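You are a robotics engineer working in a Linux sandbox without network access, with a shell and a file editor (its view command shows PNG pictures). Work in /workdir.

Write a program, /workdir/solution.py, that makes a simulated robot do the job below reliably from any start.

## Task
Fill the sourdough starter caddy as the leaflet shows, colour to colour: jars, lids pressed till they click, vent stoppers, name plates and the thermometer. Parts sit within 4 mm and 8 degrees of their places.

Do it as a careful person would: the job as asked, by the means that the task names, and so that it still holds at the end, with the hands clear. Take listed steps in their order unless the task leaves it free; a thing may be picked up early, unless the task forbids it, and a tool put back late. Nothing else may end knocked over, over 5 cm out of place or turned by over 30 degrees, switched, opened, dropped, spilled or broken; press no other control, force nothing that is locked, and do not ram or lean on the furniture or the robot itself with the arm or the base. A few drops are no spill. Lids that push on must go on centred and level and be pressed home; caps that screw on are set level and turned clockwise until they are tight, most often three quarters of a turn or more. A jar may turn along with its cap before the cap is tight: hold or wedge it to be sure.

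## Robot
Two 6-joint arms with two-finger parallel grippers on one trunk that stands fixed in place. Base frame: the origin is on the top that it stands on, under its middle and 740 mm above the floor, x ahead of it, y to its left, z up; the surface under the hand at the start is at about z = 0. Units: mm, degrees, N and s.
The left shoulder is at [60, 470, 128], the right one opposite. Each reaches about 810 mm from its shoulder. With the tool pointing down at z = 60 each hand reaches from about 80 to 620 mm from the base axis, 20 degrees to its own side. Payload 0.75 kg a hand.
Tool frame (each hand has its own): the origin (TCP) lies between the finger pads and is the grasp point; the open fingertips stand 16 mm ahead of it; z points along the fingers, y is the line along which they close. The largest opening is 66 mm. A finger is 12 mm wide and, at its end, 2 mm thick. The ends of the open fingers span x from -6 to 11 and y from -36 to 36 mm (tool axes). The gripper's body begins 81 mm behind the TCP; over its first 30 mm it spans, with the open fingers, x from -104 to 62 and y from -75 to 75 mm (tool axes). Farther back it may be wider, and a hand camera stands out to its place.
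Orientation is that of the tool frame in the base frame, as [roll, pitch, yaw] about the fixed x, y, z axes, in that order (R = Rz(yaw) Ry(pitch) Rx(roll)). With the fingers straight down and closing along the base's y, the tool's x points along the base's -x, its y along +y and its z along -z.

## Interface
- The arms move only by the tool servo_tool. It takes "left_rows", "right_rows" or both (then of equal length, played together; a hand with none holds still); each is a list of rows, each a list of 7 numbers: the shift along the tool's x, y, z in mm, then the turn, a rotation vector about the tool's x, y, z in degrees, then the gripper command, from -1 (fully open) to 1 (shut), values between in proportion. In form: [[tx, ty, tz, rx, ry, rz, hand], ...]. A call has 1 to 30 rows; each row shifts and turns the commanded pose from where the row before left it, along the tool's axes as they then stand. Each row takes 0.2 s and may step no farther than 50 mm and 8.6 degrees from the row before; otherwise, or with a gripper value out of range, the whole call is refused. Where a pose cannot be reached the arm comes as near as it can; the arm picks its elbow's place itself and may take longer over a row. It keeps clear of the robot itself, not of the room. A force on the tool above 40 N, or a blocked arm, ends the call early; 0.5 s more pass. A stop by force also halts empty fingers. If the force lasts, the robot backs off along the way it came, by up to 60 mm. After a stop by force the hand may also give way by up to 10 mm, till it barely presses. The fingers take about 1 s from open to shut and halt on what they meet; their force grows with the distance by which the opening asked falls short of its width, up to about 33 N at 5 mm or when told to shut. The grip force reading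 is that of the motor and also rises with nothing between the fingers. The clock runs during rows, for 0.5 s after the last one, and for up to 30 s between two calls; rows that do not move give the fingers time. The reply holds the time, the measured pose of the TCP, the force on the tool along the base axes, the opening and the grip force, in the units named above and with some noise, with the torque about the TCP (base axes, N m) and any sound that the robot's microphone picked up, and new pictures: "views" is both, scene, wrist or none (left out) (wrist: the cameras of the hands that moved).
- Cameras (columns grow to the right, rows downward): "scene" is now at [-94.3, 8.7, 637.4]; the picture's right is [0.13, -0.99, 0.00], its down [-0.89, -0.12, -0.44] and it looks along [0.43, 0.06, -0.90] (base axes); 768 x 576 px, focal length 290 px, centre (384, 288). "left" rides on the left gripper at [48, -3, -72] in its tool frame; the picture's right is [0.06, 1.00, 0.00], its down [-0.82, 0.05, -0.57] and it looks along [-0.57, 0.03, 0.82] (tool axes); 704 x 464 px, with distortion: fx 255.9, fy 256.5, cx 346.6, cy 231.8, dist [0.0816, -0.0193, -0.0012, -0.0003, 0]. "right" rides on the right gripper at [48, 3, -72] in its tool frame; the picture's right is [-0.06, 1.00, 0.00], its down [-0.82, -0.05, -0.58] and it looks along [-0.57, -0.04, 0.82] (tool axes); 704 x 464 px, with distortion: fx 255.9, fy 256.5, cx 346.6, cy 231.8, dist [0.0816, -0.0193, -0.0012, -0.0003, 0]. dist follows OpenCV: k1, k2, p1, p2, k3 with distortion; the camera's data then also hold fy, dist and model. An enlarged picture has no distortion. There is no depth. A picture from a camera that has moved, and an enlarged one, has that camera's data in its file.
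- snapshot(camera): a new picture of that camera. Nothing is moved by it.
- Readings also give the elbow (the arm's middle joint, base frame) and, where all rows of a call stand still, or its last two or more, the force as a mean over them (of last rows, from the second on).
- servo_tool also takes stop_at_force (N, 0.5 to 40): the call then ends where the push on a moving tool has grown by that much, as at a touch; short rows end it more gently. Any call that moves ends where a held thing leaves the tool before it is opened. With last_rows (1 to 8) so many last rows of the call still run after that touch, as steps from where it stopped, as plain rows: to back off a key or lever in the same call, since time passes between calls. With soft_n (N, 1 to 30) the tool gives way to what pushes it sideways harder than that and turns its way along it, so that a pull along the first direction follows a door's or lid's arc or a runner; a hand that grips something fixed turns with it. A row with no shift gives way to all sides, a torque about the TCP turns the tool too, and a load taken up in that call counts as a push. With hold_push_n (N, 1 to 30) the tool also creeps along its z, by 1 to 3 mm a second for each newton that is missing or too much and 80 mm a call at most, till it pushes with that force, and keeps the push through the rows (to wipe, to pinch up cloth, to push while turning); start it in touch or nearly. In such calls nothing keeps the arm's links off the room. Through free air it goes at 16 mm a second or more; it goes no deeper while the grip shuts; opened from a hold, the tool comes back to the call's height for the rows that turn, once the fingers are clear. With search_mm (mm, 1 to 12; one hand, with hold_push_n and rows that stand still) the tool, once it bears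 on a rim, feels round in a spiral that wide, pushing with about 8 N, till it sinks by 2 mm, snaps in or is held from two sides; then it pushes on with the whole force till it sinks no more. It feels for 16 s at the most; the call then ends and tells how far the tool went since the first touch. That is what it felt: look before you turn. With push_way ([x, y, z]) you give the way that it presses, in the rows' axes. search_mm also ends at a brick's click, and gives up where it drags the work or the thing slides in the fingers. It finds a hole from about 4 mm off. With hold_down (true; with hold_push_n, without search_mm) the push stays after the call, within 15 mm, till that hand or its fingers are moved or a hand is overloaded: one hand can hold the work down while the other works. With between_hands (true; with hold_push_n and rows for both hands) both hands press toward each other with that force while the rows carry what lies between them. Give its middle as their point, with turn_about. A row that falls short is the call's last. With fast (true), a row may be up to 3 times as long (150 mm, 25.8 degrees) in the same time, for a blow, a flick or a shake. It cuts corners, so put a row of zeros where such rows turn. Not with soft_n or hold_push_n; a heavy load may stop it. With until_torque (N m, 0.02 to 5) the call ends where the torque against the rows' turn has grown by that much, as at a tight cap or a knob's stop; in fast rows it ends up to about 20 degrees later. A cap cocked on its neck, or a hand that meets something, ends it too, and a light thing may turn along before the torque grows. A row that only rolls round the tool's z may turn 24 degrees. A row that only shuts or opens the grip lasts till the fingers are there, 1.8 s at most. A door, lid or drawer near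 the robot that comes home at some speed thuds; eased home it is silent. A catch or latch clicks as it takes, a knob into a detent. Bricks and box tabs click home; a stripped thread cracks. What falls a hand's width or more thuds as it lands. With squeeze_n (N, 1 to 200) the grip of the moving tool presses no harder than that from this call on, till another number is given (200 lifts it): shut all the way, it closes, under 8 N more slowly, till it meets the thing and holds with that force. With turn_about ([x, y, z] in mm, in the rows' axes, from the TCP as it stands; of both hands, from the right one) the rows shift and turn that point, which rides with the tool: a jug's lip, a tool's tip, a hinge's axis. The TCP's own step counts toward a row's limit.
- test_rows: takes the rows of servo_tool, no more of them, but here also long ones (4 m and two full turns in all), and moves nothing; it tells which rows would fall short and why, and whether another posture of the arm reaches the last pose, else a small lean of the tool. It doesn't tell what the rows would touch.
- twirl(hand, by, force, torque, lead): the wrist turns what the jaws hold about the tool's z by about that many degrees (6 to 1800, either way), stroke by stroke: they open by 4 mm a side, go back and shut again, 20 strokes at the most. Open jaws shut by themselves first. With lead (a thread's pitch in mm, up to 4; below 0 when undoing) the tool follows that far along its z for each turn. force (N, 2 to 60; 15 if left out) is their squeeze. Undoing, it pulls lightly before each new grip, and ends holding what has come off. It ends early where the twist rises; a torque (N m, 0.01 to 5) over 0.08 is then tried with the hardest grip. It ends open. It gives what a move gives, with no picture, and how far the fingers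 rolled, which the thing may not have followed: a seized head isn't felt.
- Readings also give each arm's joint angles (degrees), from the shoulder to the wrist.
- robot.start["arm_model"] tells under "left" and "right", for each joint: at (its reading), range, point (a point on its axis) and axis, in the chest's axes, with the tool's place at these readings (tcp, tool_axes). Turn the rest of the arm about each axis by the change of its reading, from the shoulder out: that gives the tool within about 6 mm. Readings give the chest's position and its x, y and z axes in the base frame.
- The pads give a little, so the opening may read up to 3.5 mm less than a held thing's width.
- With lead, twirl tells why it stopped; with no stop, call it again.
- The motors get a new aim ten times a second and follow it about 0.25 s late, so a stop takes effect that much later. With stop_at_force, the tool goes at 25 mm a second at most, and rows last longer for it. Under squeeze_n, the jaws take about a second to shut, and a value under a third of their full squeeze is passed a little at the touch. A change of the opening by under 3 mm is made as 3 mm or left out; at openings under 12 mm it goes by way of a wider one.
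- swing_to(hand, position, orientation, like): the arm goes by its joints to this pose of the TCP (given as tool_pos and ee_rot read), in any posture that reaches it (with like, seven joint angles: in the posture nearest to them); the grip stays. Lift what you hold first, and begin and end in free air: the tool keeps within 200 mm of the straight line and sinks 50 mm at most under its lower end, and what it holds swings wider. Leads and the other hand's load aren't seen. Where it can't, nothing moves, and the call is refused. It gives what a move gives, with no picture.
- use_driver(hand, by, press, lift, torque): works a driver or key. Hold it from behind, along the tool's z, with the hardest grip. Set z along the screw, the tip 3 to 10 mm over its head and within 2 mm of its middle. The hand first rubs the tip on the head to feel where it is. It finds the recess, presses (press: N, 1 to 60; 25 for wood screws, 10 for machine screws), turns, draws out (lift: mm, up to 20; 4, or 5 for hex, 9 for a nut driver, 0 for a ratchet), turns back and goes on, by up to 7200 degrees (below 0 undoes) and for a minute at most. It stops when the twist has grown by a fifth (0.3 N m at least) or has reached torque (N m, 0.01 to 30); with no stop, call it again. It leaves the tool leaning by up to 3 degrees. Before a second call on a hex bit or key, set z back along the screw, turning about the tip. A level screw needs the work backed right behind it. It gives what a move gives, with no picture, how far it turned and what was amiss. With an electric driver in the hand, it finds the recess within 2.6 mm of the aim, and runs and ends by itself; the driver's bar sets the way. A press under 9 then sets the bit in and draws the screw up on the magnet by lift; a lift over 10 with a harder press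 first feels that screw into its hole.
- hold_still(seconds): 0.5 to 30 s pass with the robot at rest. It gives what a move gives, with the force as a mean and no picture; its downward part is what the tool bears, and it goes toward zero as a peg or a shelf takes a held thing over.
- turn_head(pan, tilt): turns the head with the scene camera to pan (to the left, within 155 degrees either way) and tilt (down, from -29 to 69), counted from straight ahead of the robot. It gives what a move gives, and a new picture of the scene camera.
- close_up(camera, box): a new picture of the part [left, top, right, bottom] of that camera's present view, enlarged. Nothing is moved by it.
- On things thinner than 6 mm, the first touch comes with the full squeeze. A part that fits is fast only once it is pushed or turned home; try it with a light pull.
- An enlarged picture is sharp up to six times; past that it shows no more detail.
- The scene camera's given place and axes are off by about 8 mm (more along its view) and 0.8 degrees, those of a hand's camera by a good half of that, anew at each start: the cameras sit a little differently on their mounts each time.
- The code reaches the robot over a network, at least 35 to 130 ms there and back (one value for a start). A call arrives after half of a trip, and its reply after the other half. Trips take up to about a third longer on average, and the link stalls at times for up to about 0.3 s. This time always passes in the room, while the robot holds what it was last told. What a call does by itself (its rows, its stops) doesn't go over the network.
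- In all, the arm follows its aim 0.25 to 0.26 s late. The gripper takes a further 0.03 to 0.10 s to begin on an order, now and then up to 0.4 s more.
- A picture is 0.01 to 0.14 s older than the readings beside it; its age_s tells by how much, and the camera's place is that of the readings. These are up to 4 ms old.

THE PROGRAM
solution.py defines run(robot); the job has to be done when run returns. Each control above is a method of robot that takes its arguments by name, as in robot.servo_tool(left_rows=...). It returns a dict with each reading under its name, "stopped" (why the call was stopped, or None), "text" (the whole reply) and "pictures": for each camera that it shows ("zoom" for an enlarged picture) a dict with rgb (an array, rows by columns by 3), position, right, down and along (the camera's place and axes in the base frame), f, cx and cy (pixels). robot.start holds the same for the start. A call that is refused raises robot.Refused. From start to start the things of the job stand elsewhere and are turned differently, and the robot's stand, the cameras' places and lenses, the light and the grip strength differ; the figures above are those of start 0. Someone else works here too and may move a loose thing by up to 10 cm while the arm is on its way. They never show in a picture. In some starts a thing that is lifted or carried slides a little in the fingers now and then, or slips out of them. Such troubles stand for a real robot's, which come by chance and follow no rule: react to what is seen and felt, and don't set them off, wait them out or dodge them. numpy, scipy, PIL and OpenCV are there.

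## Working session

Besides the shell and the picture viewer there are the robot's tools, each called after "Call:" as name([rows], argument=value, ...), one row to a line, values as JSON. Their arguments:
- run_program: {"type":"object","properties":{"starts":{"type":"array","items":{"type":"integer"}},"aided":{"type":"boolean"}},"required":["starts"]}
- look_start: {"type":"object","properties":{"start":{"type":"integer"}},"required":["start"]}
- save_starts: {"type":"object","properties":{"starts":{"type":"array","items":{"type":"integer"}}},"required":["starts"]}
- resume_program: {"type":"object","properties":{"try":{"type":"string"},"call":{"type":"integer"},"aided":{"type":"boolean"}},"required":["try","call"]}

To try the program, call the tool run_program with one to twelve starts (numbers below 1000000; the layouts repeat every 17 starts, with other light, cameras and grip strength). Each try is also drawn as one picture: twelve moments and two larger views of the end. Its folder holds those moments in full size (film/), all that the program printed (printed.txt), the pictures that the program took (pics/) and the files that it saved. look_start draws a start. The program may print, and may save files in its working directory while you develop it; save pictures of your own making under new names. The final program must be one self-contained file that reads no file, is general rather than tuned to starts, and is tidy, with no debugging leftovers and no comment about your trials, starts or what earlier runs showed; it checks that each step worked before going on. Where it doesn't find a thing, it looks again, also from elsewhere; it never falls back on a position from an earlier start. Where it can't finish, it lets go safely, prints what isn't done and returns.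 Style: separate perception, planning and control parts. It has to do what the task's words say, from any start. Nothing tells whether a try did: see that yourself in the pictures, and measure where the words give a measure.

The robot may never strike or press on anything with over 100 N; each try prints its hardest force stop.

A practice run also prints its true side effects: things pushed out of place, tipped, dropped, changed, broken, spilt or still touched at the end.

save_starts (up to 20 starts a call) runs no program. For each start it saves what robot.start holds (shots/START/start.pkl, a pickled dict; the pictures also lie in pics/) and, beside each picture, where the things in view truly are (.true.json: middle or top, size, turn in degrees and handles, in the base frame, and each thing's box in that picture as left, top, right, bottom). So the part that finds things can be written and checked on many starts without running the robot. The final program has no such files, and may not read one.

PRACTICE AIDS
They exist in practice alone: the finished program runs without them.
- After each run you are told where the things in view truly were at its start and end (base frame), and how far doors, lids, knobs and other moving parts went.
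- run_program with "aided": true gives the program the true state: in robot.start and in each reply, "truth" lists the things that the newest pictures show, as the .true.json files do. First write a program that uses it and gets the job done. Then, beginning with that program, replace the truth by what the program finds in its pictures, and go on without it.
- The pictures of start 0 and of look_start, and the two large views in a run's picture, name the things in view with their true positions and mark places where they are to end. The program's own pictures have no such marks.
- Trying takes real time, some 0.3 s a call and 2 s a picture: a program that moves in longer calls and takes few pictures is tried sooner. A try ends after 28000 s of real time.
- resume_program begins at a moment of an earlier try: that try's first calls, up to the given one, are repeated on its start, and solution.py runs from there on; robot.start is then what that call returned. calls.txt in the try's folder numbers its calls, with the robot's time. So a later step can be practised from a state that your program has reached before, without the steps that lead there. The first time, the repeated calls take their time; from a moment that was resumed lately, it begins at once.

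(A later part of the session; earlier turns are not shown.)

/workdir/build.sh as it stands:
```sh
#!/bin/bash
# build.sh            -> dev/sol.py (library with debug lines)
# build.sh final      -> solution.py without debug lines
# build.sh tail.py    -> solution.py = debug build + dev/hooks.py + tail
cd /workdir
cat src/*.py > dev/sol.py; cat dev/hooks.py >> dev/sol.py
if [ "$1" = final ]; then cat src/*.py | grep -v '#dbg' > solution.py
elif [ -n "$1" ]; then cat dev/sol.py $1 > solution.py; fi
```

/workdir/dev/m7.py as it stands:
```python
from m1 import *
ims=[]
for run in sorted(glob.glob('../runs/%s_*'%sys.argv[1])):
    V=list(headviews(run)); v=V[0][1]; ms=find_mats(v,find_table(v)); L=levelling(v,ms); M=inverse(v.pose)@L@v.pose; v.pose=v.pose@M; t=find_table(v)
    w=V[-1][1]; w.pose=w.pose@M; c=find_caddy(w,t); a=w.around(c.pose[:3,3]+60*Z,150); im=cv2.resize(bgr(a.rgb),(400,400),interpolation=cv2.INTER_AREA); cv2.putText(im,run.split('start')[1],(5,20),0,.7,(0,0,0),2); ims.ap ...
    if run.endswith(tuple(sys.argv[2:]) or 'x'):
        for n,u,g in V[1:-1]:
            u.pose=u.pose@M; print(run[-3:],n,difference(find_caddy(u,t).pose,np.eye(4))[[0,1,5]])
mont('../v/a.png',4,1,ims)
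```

```bash
cd /workdir; ./build.sh final; cmp solution.py solution_030.py && cmp solution.py runs/031_start318/solution.py && echo "final file unchanged"; grep -c dbg solution.py; python3 -c "print([s%17 for s in (1003,2007,3012,4016,5004,6008,7014,8018,9005,10012)])"
```

```text
final file unchanged
0
[0, 1, 3, 4, 6, 7, 10, 11, 12, 16]
```

Call:
run_program(starts=[1003,2007,3012,4016,5004,6008,7014,8018,9005,10012])

```text
start 1003: the program ran to its end; ended at 815 s after 738 calls; force stops 0; side effects: none; picture: runs/033_start1003/film.png
truly, at the start (base frame, mm): starter caddy middle [263.0, 107.0, 32.0], turned 171.0 degrees; rye starter jar middle [600.0, 504.0, 26.0], turned 94.0 degrees; vent stopper middle [294.0, -71.0, 23.0], turned -34.0 degrees; rye name plate middle [268.0, 423.0, 28.0], turned -87.0 degrees; wheat starter jar middle [391.0, 358.0, 49.0], turned 179.0 degrees; vent stopper middle [510.0, -187.0, 23.0], turned 43.0 degrees; wheat name plate middle [317.0, 526.0, 28.0], turned -87.0 degrees; spelt starter jar middle [59.0, 311.0, 39.0], turned 176.0 degrees; vent stopper middle [456.0, -206.0, 23.0], turned -24.0 degrees; spelt name plate middle [262.0, 523.0, 28.0], turned -87.0 degrees; barley starter jar middle [342.0, 283.0, 39.0], turned -76.0 degrees; vent stopper middle [319.0, -251.0, 23.0], turned -108.0 degrees; barley name plate middle [323.0, 427.0, 28.0], turned -87.0 degrees; dial thermometer middle [476.0, -26.0, 10.0], turned 94.0 degrees; red jar lid middle [388.0, -387.0, 9.0], turned 0.0 degrees; yellow jar lid middle [103.0, -68.0, 9.0], turned 124.0 degrees
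truly, at the end (base frame, mm): starter caddy middle [263.0, 107.0, 32.0], turned 171.0 degrees; rye starter jar middle [380.0, 80.0, 63.0], turned -83.0 degrees; vent stopper middle [380.0, 80.0, 111.0], turned 6.0 degrees; rye name plate middle [390.0, 137.0, 42.0], turned 171.0 degrees; wheat starter jar middle [301.0, 93.0, 63.0], turned 149.0 degrees; vent stopper middle [144.0, 119.0, 111.0], turned 94.0 degrees; wheat name plate middle [311.0, 150.0, 42.0], turned 171.0 degrees; spelt starter jar middle [222.0, 106.0, 63.0], turned -132.0 degrees; vent stopper middle [222.0, 106.0, 111.0], turned 11.0 degrees; spelt name plate middle [232.0, 163.0, 42.0], turned 171.0 degrees; barley starter jar middle [143.0, 119.0, 63.0], turned -93.0 degrees; vent stopper middle [300.0, 94.0, 111.0], turned -29.0 degrees; barley name plate middle [152.0, 176.0, 42.0], turned 171.0 degrees; dial thermometer middle [253.0, 53.0, 83.0], turned -130.0 degrees; red jar lid middle [380.0, 80.0, 100.0], turned 118.0 degrees; yellow jar lid middle [301.0, 93.0, 100.0], turned 57.0 degrees
The caddy is filled.

start 2007: the program ran to its end; ended at 862 s after 768 calls; force stops 0; side effects: none; picture: runs/033_start2007/film.png
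truly, at the start (base frame, mm): starter caddy middle [275.0, 15.0, 32.0], turned 3.0 degrees; rye starter jar middle [117.0, 248.0, 39.0], turned 15.0 degrees; vent stopper middle [470.0, -63.0, 13.0], turned 178.0 degrees; rye name plate middle [258.0, 317.0, 28.0], turned -90.0 degrees; wheat starter jar middle [509.0, 136.0, 39.0], turned 36.0 degrees; vent stopper middle [378.0, -386.0, 23.0], turned -114.0 degrees; wheat name plate middle [312.0, 417.0, 28.0], turned -90.0 degrees; spelt starter jar middle [387.0, 395.0, 49.0], turned 33.0 degrees; vent stopper middle [189.0, -337.0, 13.0], turned 167.0 degrees; spelt name plate middle [257.0, 417.0, 28.0], turned -90.0 degrees; barley starter jar middle [379.0, 525.0, 44.0], turned -67.0 degrees; vent stopper middle [285.0, -92.0, 13.0], turned 50.0 degrees; barley name plate middle [313.0, 317.0, 28.0], turned -90.0 degrees; dial thermometer middle [359.0, -258.0, 20.0], turned 121.0 degrees; red jar lid middle [296.0, -515.0, 9.0], turned 166.0 degrees; yellow jar lid middle [345.0, -147.0, 15.0], turned 164.0 degrees
truly, at the end (base frame, mm): starter caddy middle [275.0, 15.0, 32.0], turned 3.0 degrees; rye starter jar middle [155.0, 16.0, 63.0], turned 58.0 degrees; vent stopper middle [234.0, 21.0, 111.0], turned -157.0 degrees; rye name plate middle [158.0, -41.0, 42.0], turned 3.0 degrees; wheat starter jar middle [235.0, 20.0, 63.0], turned 40.0 degrees; vent stopper middle [155.0, 16.0, 111.0], turned -48.0 degrees; wheat name plate middle [238.0, -38.0, 42.0], turned 3.0 degrees; spelt starter jar middle [315.0, 25.0, 63.0], turned 17.0 degrees; vent stopper middle [395.0, 30.0, 111.0], turned 71.0 degrees; spelt name plate middle [318.0, -33.0, 42.0], turned 3.0 degrees; barley starter jar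 middle [395.0, 30.0, 63.0], turned 147.0 degrees; vent stopper middle [315.0, 24.0, 111.0], turned 61.0 degrees; barley name plate middle [398.0, -29.0, 42.0], turned 3.0 degrees; dial thermometer middle [273.0, 70.0, 83.0], turned 83.0 degrees; red jar lid middle [155.0, 16.0, 100.0], turned -102.0 degrees; yellow jar lid middle [235.0, 20.0, 100.0], turned 147.0 degrees
The caddy is filled.

start 3012: the program ran to its end; ended at 878 s after 785 calls; force stops 0; side effects: none; picture: runs/033_start3012/film.png
truly, at the start (base frame, mm): starter caddy middle [335.0, 130.0, 32.0], turned -90.0 degrees; rye starter jar middle [128.0, 306.0, 39.0], turned -145.0 degrees; vent stopper middle [529.0, -13.0, 13.0], turned -57.0 degrees; rye name plate middle [255.0, 440.0, 28.0], turned -98.0 degrees; wheat starter jar middle [553.0, 397.0, 44.0], turned -169.0 degrees; vent stopper middle [250.0, -71.0, 19.0], turned 28.0 degrees; wheat name plate middle [323.0, 531.0, 28.0], turned -98.0 degrees; spelt starter jar middle [476.0, 652.0, 26.0], turned 177.0 degrees; vent stopper middle [282.0, -311.0, 23.0], turned -179.0 degrees; spelt name plate middle [268.0, 539.0, 28.0], turned -98.0 degrees; barley starter jar middle [408.0, 459.0, 49.0], turned 20.0 degrees; vent stopper middle [550.0, -126.0, 13.0], turned 125.0 degrees; barley name plate middle [309.0, 432.0, 28.0], turned -98.0 degrees; dial thermometer middle [229.0, -8.0, 15.0], turned -178.0 degrees; red jar lid middle [203.0, -318.0, 15.0], turned -8.0 degrees; yellow jar lid middle [189.0, -212.0, 17.0], turned 117.0 degrees
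truly, at the end (base frame, mm): starter caddy middle [335.0, 130.0, 32.0], turned -90.0 degrees; rye starter jar middle [344.0, 250.0, 63.0], turned -133.0 degrees; vent stopper middle [344.0, 91.0, 111.0], turned -36.0 degrees; rye name plate middle [285.0, 250.0, 42.0], turned -90.0 degrees; wheat starter jar middle [344.0, 170.0, 63.0], turned 140.0 degrees; vent stopper middle [343.0, 9.0, 111.0], turned -78.0 degrees; wheat name plate middle [285.0, 170.0, 42.0], turned -90.0 degrees; spelt starter jar middle [344.0, 90.0, 63.0], turned 97.0 degrees; vent stopper middle [344.0, 250.0, 111.0], turned -87.0 degrees; spelt name plate middle [285.0, 89.0, 42.0], turned -90.0 degrees; barley starter jar middle [343.0, 10.0, 63.0], turned -37.0 degrees; vent stopper middle [344.0, 170.0, 111.0], turned -146.0 degrees; barley name plate middle [285.0, 10.0, 42.0], turned -90.0 degrees; dial thermometer middle [389.0, 130.0, 83.0], turned -20.0 degrees; red jar lid middle [344.0, 250.0, 100.0], turned -107.0 degrees; yellow jar lid middle [344.0, 170.0, 100.0], turned -5.0 degrees
The caddy is filled.

start 4016: the program ran to its end; ended at 981 s after 880 calls; force stops 0; side effects: none; picture: runs/033_start4016/film.png
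truly, at the start (base frame, mm): starter caddy middle [342.0, -45.0, 32.0], turned -92.0 degrees; rye starter jar middle [479.0, 348.0, 49.0], turned -22.0 degrees; vent stopper middle [408.0, -395.0, 23.0], turned 6.0 degrees; rye name plate middle [217.0, 253.0, 28.0], turned -92.0 degrees; wheat starter jar middle [184.0, 152.0, 44.0], turned -105.0 degrees; vent stopper middle [250.0, -243.0, 9.0], turned 140.0 degrees; wheat name plate middle [276.0, 350.0, 28.0], turned -92.0 degrees; spelt starter jar middle [79.0, 289.0, 39.0], turned 69.0 degrees; vent stopper middle [440.0, -549.0, 13.0], turned 35.0 degrees; spelt name plate middle [221.0, 353.0, 28.0], turned -92.0 degrees; barley starter jar middle [155.0, -84.0, 39.0], turned 110.0 degrees; vent stopper middle [153.0, -364.0, 13.0], turned -99.0 degrees; barley name plate middle [272.0, 250.0, 28.0], turned -92.0 degrees; dial thermometer middle [301.0, -594.0, 10.0], turned -116.0 degrees; red jar lid middle [218.0, -345.0, 19.0], turned -149.0 degrees; yellow jar lid middle [564.0, -341.0, 9.0], turned 50.0 degrees
truly, at the end (base frame, mm): starter caddy middle [342.0, -45.0, 32.0], turned -92.0 degrees; rye starter jar middle [355.0, 75.0, 63.0], turned -64.0 degrees; vent stopper middle [352.0, -5.0, 111.0], turned 44.0 degrees; rye name plate middle [296.0, 76.0, 42.0], turned -92.0 degrees; wheat starter jar middle [352.0, -5.0, 63.0], turned -75.0 degrees; vent stopper middle [350.0, -86.0, 111.0], turned 23.0 degrees; wheat name plate middle [294.0, -4.0, 42.0], turned -92.0 degrees; spelt starter jar middle [350.0, -86.0, 63.0], turned -95.0 degrees; vent stopper middle [355.0, 75.0, 111.0], turned 61.0 degrees; spelt name plate middle [292.0, -84.0, 42.0], turned -92.0 degrees; barley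 starter jar middle [346.0, -165.0, 63.0], turned 88.0 degrees; vent stopper middle [347.0, -164.0, 111.0], turned -163.0 degrees; barley name plate middle [289.0, -164.0, 42.0], turned -92.0 degrees; dial thermometer middle [398.0, -47.0, 83.0], turned -163.0 degrees; red jar lid middle [355.0, 75.0, 100.0], turned 56.0 degrees; yellow jar lid middle [352.0, -5.0, 100.0], turned 84.0 degrees
While placing the green lid: the green lid is not where it was
The caddy is filled.

start 5004: the program ran to its end; ended at 906 s after 786 calls; force stops 0; side effects: none; picture: runs/033_start5004/film.png
truly, at the start (base frame, mm): starter caddy middle [244.0, -34.0, 32.0], turned -7.0 degrees; rye starter jar middle [292.0, 199.0, 49.0], turned -169.0 degrees; vent stopper middle [443.0, -291.0, 23.0], turned -126.0 degrees; rye name plate middle [158.0, 211.0, 28.0], turned -92.0 degrees; wheat starter jar middle [393.0, 376.0, 49.0], turned -129.0 degrees; vent stopper middle [242.0, -571.0, 13.0], turned -40.0 degrees; wheat name plate middle [216.0, 310.0, 28.0], turned -92.0 degrees; spelt starter jar middle [689.0, 163.0, 39.0], turned -61.0 degrees; vent stopper middle [400.0, -361.0, 23.0], turned -161.0 degrees; spelt name plate middle [161.0, 311.0, 28.0], turned -92.0 degrees; barley starter jar middle [460.0, 27.0, 39.0], turned -100.0 degrees; vent stopper middle [370.0, -224.0, 13.0], turned -72.0 degrees; barley name plate middle [213.0, 210.0, 28.0], turned -92.0 degrees; dial thermometer middle [332.0, -381.0, 20.0], turned -179.0 degrees; red jar lid middle [403.0, -434.0, 19.0], turned 59.0 degrees; yellow jar lid middle [137.0, -244.0, 9.0], turned -21.0 degrees
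truly, at the end (base frame, mm): starter caddy middle [244.0, -34.0, 32.0], turned -7.0 degrees; rye starter jar middle [126.0, -11.0, 63.0], turned -167.0 degrees; vent stopper middle [285.0, -30.0, 111.0], turned -93.0 degrees; rye name plate middle [119.0, -70.0, 42.0], turned -7.0 degrees; wheat starter jar middle [206.0, -20.0, 63.0], turned -157.0 degrees; vent stopper middle [126.0, -11.0, 111.0], turned 73.0 degrees; wheat name plate middle [198.0, -79.0, 42.0], turned -7.0 degrees; spelt starter jar middle [285.0, -30.0, 63.0], turned 174.0 degrees; vent stopper middle [206.0, -20.0, 111.0], turned -97.0 degrees; spelt name plate middle [279.0, -88.0, 42.0], turned -7.0 degrees; barley starter jar middle [364.0, -40.0, 63.0], turned -104.0 degrees; vent stopper middle [364.0, -40.0, 111.0], turned -69.0 degrees; barley name plate middle [357.0, -97.0, 42.0], turned -7.0 degrees; dial thermometer middle [250.0, 20.0, 83.0], turned 65.0 degrees; red jar lid middle [126.0, -11.0, 100.0], turned 142.0 degrees; yellow jar lid middle [206.0, -20.0, 100.0], turned -17.0 degrees
The caddy is filled.

start 6008: the program ran to its end; ended at 1013 s after 807 calls; force stops 0; side effects: none; picture: runs/033_start6008/film.png
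truly, at the start (base frame, mm): starter caddy middle [241.0, -46.0, 32.0], turned 4.0 degrees; rye starter jar middle [116.0, 184.0, 43.0], turned 92.0 degrees; vent stopper middle [249.0, -518.0, 23.0], turned -46.0 degrees; rye name plate middle [171.0, 184.0, 28.0], turned -91.0 degrees; wheat starter jar middle [441.0, 293.0, 49.0], turned 24.0 degrees; vent stopper middle [476.0, -205.0, 13.0], turned -41.0 degrees; wheat name plate middle [228.0, 283.0, 28.0], turned -91.0 degrees; spelt starter jar middle [461.0, 42.0, 39.0], turned 40.0 degrees; vent stopper middle [453.0, -247.0, 13.0], turned 3.0 degrees; spelt name plate middle [173.0, 284.0, 28.0], turned -91.0 degrees; barley starter jar middle [377.0, 129.0, 49.0], turned -178.0 degrees; vent stopper middle [259.0, -622.0, 13.0], turned 48.0 degrees; barley name plate middle [226.0, 183.0, 28.0], turned -91.0 degrees; dial thermometer middle [222.0, -247.0, 10.0], turned 83.0 degrees; red jar lid middle [504.0, -534.0, 19.0], turned -45.0 degrees; yellow jar lid middle [379.0, -606.0, 9.0], turned 61.0 degrees
truly, at the end (base frame, mm): starter caddy middle [241.0, -46.0, 32.0], turned 4.0 degrees; rye starter jar middle [121.0, -45.0, 63.0], turned -143.0 degrees; vent stopper middle [121.0, -45.0, 111.0], turned 24.0 degrees; rye name plate middle [124.0, -103.0, 42.0], turned 3.0 degrees; wheat starter jar middle [201.0, -41.0, 63.0], turned 88.0 degrees; vent stopper middle [281.0, -36.0, 111.0], turned -6.0 degrees; wheat name plate middle [205.0, -99.0, 42.0], turned 3.0 degrees; spelt starter jar middle [281.0, -36.0, 63.0], turned 34.0 degrees; vent stopper middle [202.0, -41.0, 111.0], turned 41.0 degrees; spelt name plate middle [284.0, -94.0, 42.0], turned 4.0 degrees; barley starter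 jar middle [361.0, -31.0, 63.0], turned 30.0 degrees; vent stopper middle [362.0, -31.0, 111.0], turned 149.0 degrees; barley name plate middle [364.0, -88.0, 42.0], turned 4.0 degrees; dial thermometer middle [237.0, 9.0, 83.0], turned 64.0 degrees; red jar lid middle [121.0, -45.0, 100.0], turned 44.0 degrees; yellow jar lid middle [201.0, -41.0, 100.0], turned 171.0 degrees
While placing the green jar: stopped in row 7 (left hand): the held thing left the tool; the commanded pose is now the measured one
The caddy is filled.

start 7014: the program ran to its end; ended at 855 s after 784 calls; force stops 0; side effects: none; picture: runs/033_start7014/film.png
truly, at the start (base frame, mm): starter caddy middle [327.0, -136.0, 32.0], turned -173.0 degrees; rye starter jar middle [439.0, 421.0, 26.0], turned -14.0 degrees; vent stopper middle [204.0, -371.0, 23.0], turned -156.0 degrees; rye name plate middle [258.0, 196.0, 28.0], turned -95.0 degrees; wheat starter jar middle [320.0, 436.0, 26.0], turned -2.0 degrees; vent stopper middle [310.0, -618.0, 13.0], turned 13.0 degrees; wheat name plate middle [322.0, 290.0, 28.0], turned -95.0 degrees; spelt starter jar middle [333.0, 41.0, 39.0], turned 111.0 degrees; vent stopper middle [494.0, -285.0, 13.0], turned 33.0 degrees; spelt name plate middle [267.0, 295.0, 28.0], turned -95.0 degrees; barley starter jar middle [519.0, 95.0, 49.0], turned 7.0 degrees; vent stopper middle [171.0, -576.0, 13.0], turned -175.0 degrees; barley name plate middle [313.0, 191.0, 28.0], turned -95.0 degrees; dial thermometer middle [144.0, -313.0, 10.0], turned -75.0 degrees; red jar lid middle [527.0, -578.0, 9.0], turned -26.0 degrees; yellow jar lid middle [210.0, -494.0, 19.0], turned -36.0 degrees
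truly, at the end (base frame, mm): starter caddy middle [327.0, -136.0, 32.0], turned -173.0 degrees; rye starter jar middle [448.0, -129.0, 63.0], turned -140.0 degrees; vent stopper middle [289.0, -148.0, 111.0], turned -133.0 degrees; rye name plate middle [441.0, -72.0, 42.0], turned -173.0 degrees; wheat starter jar middle [368.0, -139.0, 63.0], turned -77.0 degrees; vent stopper middle [368.0, -139.0, 111.0], turned 88.0 degrees; wheat name plate middle [361.0, -82.0, 42.0], turned -173.0 degrees; spelt starter jar middle [289.0, -148.0, 63.0], turned 118.0 degrees; vent stopper middle [209.0, -158.0, 111.0], turned 69.0 degrees; spelt name plate middle [282.0, -91.0, 42.0], turned -173.0 degrees; barley starter jar middle [209.0, -158.0, 63.0], turned 45.0 degrees; vent stopper middle [448.0, -130.0, 111.0], turned 35.0 degrees; barley name plate middle [203.0, -100.0, 42.0], turned -173.0 degrees; dial thermometer middle [333.0, -191.0, 83.0], turned -175.0 degrees; red jar lid middle [448.0, -129.0, 100.0], turned 28.0 degrees; yellow jar lid middle [368.0, -139.0, 100.0], turned 49.0 degrees
The caddy is filled.

start 8018: the program ran to its end; ended at 905 s after 785 calls; force stops 0; side effects: none; picture: runs/033_start8018/film.png
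truly, at the start (base frame, mm): starter caddy middle [335.0, 130.0, 32.0], turned -90.0 degrees; rye starter jar middle [157.0, 238.0, 39.0], turned -72.0 degrees; vent stopper middle [427.0, -9.0, 13.0], turned -23.0 degrees; rye name plate middle [221.0, 426.0, 28.0], turned -92.0 degrees; wheat starter jar middle [454.0, 664.0, 26.0], turned 174.0 degrees; vent stopper middle [157.0, -137.0, 13.0], turned -95.0 degrees; wheat name plate middle [279.0, 524.0, 28.0], turned -92.0 degrees; spelt starter jar middle [459.0, 162.0, 39.0], turned -149.0 degrees; vent stopper middle [189.0, -166.0, 13.0], turned 180.0 degrees; spelt name plate middle [224.0, 526.0, 28.0], turned -92.0 degrees; barley starter jar middle [332.0, 489.0, 49.0], turned -4.0 degrees; vent stopper middle [358.0, -309.0, 23.0], turned 177.0 degrees; barley name plate middle [276.0, 424.0, 28.0], turned -92.0 degrees; dial thermometer middle [440.0, -301.0, 20.0], turned -89.0 degrees; red jar lid middle [354.0, -231.0, 19.0], turned -52.0 degrees; yellow jar lid middle [170.0, -320.0, 9.0], turned -164.0 degrees
truly, at the end (base frame, mm): starter caddy middle [335.0, 130.0, 32.0], turned -90.0 degrees; rye starter jar middle [344.0, 250.0, 63.0], turned -61.0 degrees; vent stopper middle [344.0, 10.0, 111.0], turned -23.0 degrees; rye name plate middle [285.0, 250.0, 42.0], turned -90.0 degrees; wheat starter jar middle [343.0, 170.0, 63.0], turned 166.0 degrees; vent stopper middle [343.0, 90.0, 111.0], turned -60.0 degrees; wheat name plate middle [285.0, 171.0, 42.0], turned -90.0 degrees; spelt starter jar middle [343.0, 90.0, 63.0], turned -164.0 degrees; vent stopper middle [343.0, 170.0, 111.0], turned -149.0 degrees; spelt name plate middle [285.0, 89.0, 42.0], turned -90.0 degrees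; barley starter jar middle [343.0, 10.0, 63.0], turned -64.0 degrees; vent stopper middle [344.0, 250.0, 111.0], turned -50.0 degrees; barley name plate middle [285.0, 10.0, 42.0], turned -90.0 degrees; dial thermometer middle [390.0, 130.0, 83.0], turned -171.0 degrees; red jar lid middle [344.0, 250.0, 100.0], turned -3.0 degrees; yellow jar lid middle [343.0, 170.0, 100.0], turned -105.0 degrees
The caddy is filled.

start 9005: the program ran to its end; ended at 827 s after 730 calls; force stops 0; side effects: none; picture: runs/033_start9005/film.png
truly, at the start (base frame, mm): starter caddy middle [330.0, 126.0, 32.0], turned -84.0 degrees; rye starter jar middle [423.0, 584.0, 49.0], turned -19.0 degrees; vent stopper middle [319.0, -199.0, 23.0], turned 159.0 degrees; rye name plate middle [195.0, 453.0, 28.0], turned -103.0 degrees; wheat starter jar middle [564.0, 454.0, 39.0], turned 122.0 degrees; vent stopper middle [401.0, -199.0, 23.0], turned 164.0 degrees; wheat name plate middle [271.0, 539.0, 28.0], turned -103.0 degrees; spelt starter jar middle [70.0, 195.0, 39.0], turned 116.0 degrees; vent stopper middle [208.0, -251.0, 23.0], turned -9.0 degrees; spelt name plate middle [217.0, 551.0, 28.0], turned -103.0 degrees; barley starter jar middle [246.0, 689.0, 26.0], turned 175.0 degrees; vent stopper middle [139.0, -202.0, 9.0], turned -105.0 degrees; barley name plate middle [249.0, 441.0, 28.0], turned -103.0 degrees; dial thermometer middle [150.0, -82.0, 10.0], turned 31.0 degrees; red jar lid middle [205.0, -394.0, 9.0], turned -13.0 degrees; yellow jar lid middle [480.0, 94.0, 9.0], turned 109.0 degrees
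truly, at the end (base frame, mm): starter caddy middle [330.0, 126.0, 32.0], turned -84.0 degrees; rye starter jar middle [326.0, 246.0, 63.0], turned -73.0 degrees; vent stopper middle [352.0, 8.0, 111.0], turned 175.0 degrees; rye name plate middle [268.0, 239.0, 42.0], turned -84.0 degrees; wheat starter jar middle [334.0, 166.0, 63.0], turned 70.0 degrees; vent stopper middle [343.0, 88.0, 111.0], turned 171.0 degrees; wheat name plate middle [276.0, 160.0, 42.0], turned -83.0 degrees; spelt starter jar middle [343.0, 87.0, 63.0], turned 156.0 degrees; vent stopper middle [326.0, 246.0, 111.0], turned 26.0 degrees; spelt name plate middle [285.0, 80.0, 42.0], turned -84.0 degrees; barley starter jar middle [352.0, 8.0, 63.0], turned 95.0 degrees; vent stopper middle [335.0, 167.0, 111.0], turned 3.0 degrees; barley name plate middle [294.0, 1.0, 42.0], turned -84.0 degrees; dial thermometer middle [386.0, 132.0, 83.0], turned -108.0 degrees; red jar lid middle [326.0, 246.0, 100.0], turned 142.0 degrees; yellow jar lid middle [334.0, 166.0, 100.0], turned 106.0 degrees
The caddy is filled.

start 10012: the program ran to its end; ended at 866 s after 740 calls; force stops 0; side effects: none; picture: runs/033_start10012/film.png
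truly, at the start (base frame, mm): starter caddy middle [326.0, 18.0, 32.0], turned -91.0 degrees; rye starter jar middle [516.0, 267.0, 42.0], turned 149.0 degrees; vent stopper middle [399.0, -336.0, 23.0], turned -33.0 degrees; rye name plate middle [204.0, 384.0, 28.0], turned -101.0 degrees; wheat starter jar middle [497.0, 578.0, 26.0], turned -12.0 degrees; vent stopper middle [252.0, -283.0, 23.0], turned -46.0 degrees; wheat name plate middle [277.0, 472.0, 28.0], turned -101.0 degrees; spelt starter jar middle [455.0, 412.0, 49.0], turned 143.0 degrees; vent stopper middle [438.0, -393.0, 23.0], turned 71.0 degrees; spelt name plate middle [222.0, 482.0, 28.0], turned -101.0 degrees; barley starter jar middle [454.0, 118.0, 39.0], turned -81.0 degrees; vent stopper middle [547.0, -228.0, 23.0], turned -123.0 degrees; barley name plate middle [258.0, 374.0, 28.0], turned -101.0 degrees; dial thermometer middle [224.0, -327.0, 15.0], turned 71.0 degrees; red jar lid middle [474.0, -12.0, 9.0], turned -175.0 degrees; yellow jar lid middle [89.0, -139.0, 9.0], turned 132.0 degrees
truly, at the end (base frame, mm): starter caddy middle [326.0, 18.0, 32.0], turned -91.0 degrees; rye starter jar middle [337.0, 138.0, 63.0], turned 7.0 degrees; vent stopper middle [335.0, 58.0, 111.0], turned 9.0 degrees; rye name plate middle [279.0, 139.0, 42.0], turned -91.0 degrees; wheat starter jar middle [335.0, 58.0, 63.0], turned -62.0 degrees; vent stopper middle [332.0, -103.0, 111.0], turned -38.0 degrees; wheat name plate middle [277.0, 58.0, 42.0], turned -91.0 degrees; spelt starter jar middle [333.0, -23.0, 63.0], turned 96.0 degrees; vent stopper middle [337.0, 138.0, 111.0], turned -12.0 degrees; spelt name plate middle [275.0, -21.0, 42.0], turned -91.0 degrees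; barley starter jar middle [332.0, -103.0, 63.0], turned -23.0 degrees; vent stopper middle [334.0, -22.0, 111.0], turned -92.0 degrees; barley name plate middle [273.0, -101.0, 42.0], turned -91.0 degrees; dial thermometer middle [380.0, 17.0, 83.0], turned -138.0 degrees; red jar lid middle [337.0, 138.0, 100.0], turned 75.0 degrees; yellow jar lid middle [335.0, 58.0, 100.0], turned 171.0 degrees
The caddy is filled.
```

```bash
cd /workdir; cmp solution.py runs/033_start1003/solution.py && echo "solution.py is the file that ran"; for p in 'left the tool' 'not where it was' 'fell short' 'caddy is filled' 'Not done'; do echo "$p: $(grep -l "$p" runs/03[013]_*/printed.txt | wc -l)"; done; cat runs/03[013]_*/printed.txt | grep -v -E 'left the tool|not where it was|fell short|caddy is filled'; cd dev; python3 m7.py 033; python3 -c "
import cv2; im=cv2.imread('../v/a.png'); cv2.imwrite('../v/a.png',cv2.resize(im,None,fx=.6,fy=.6,interpolation=cv2.INTER_AREA))"
```

```text
solution.py is the file that ran
left the tool: 4
not where it was: 7
fell short: 1
caddy is filled: 32
Not done: 0
```

View /workdir/v/a.png

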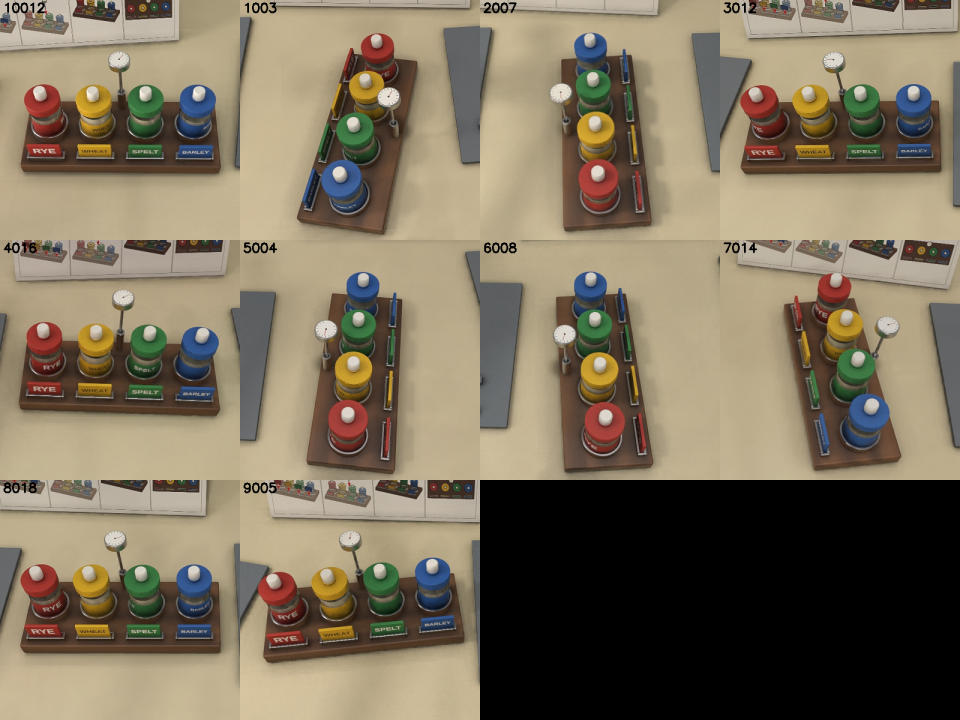

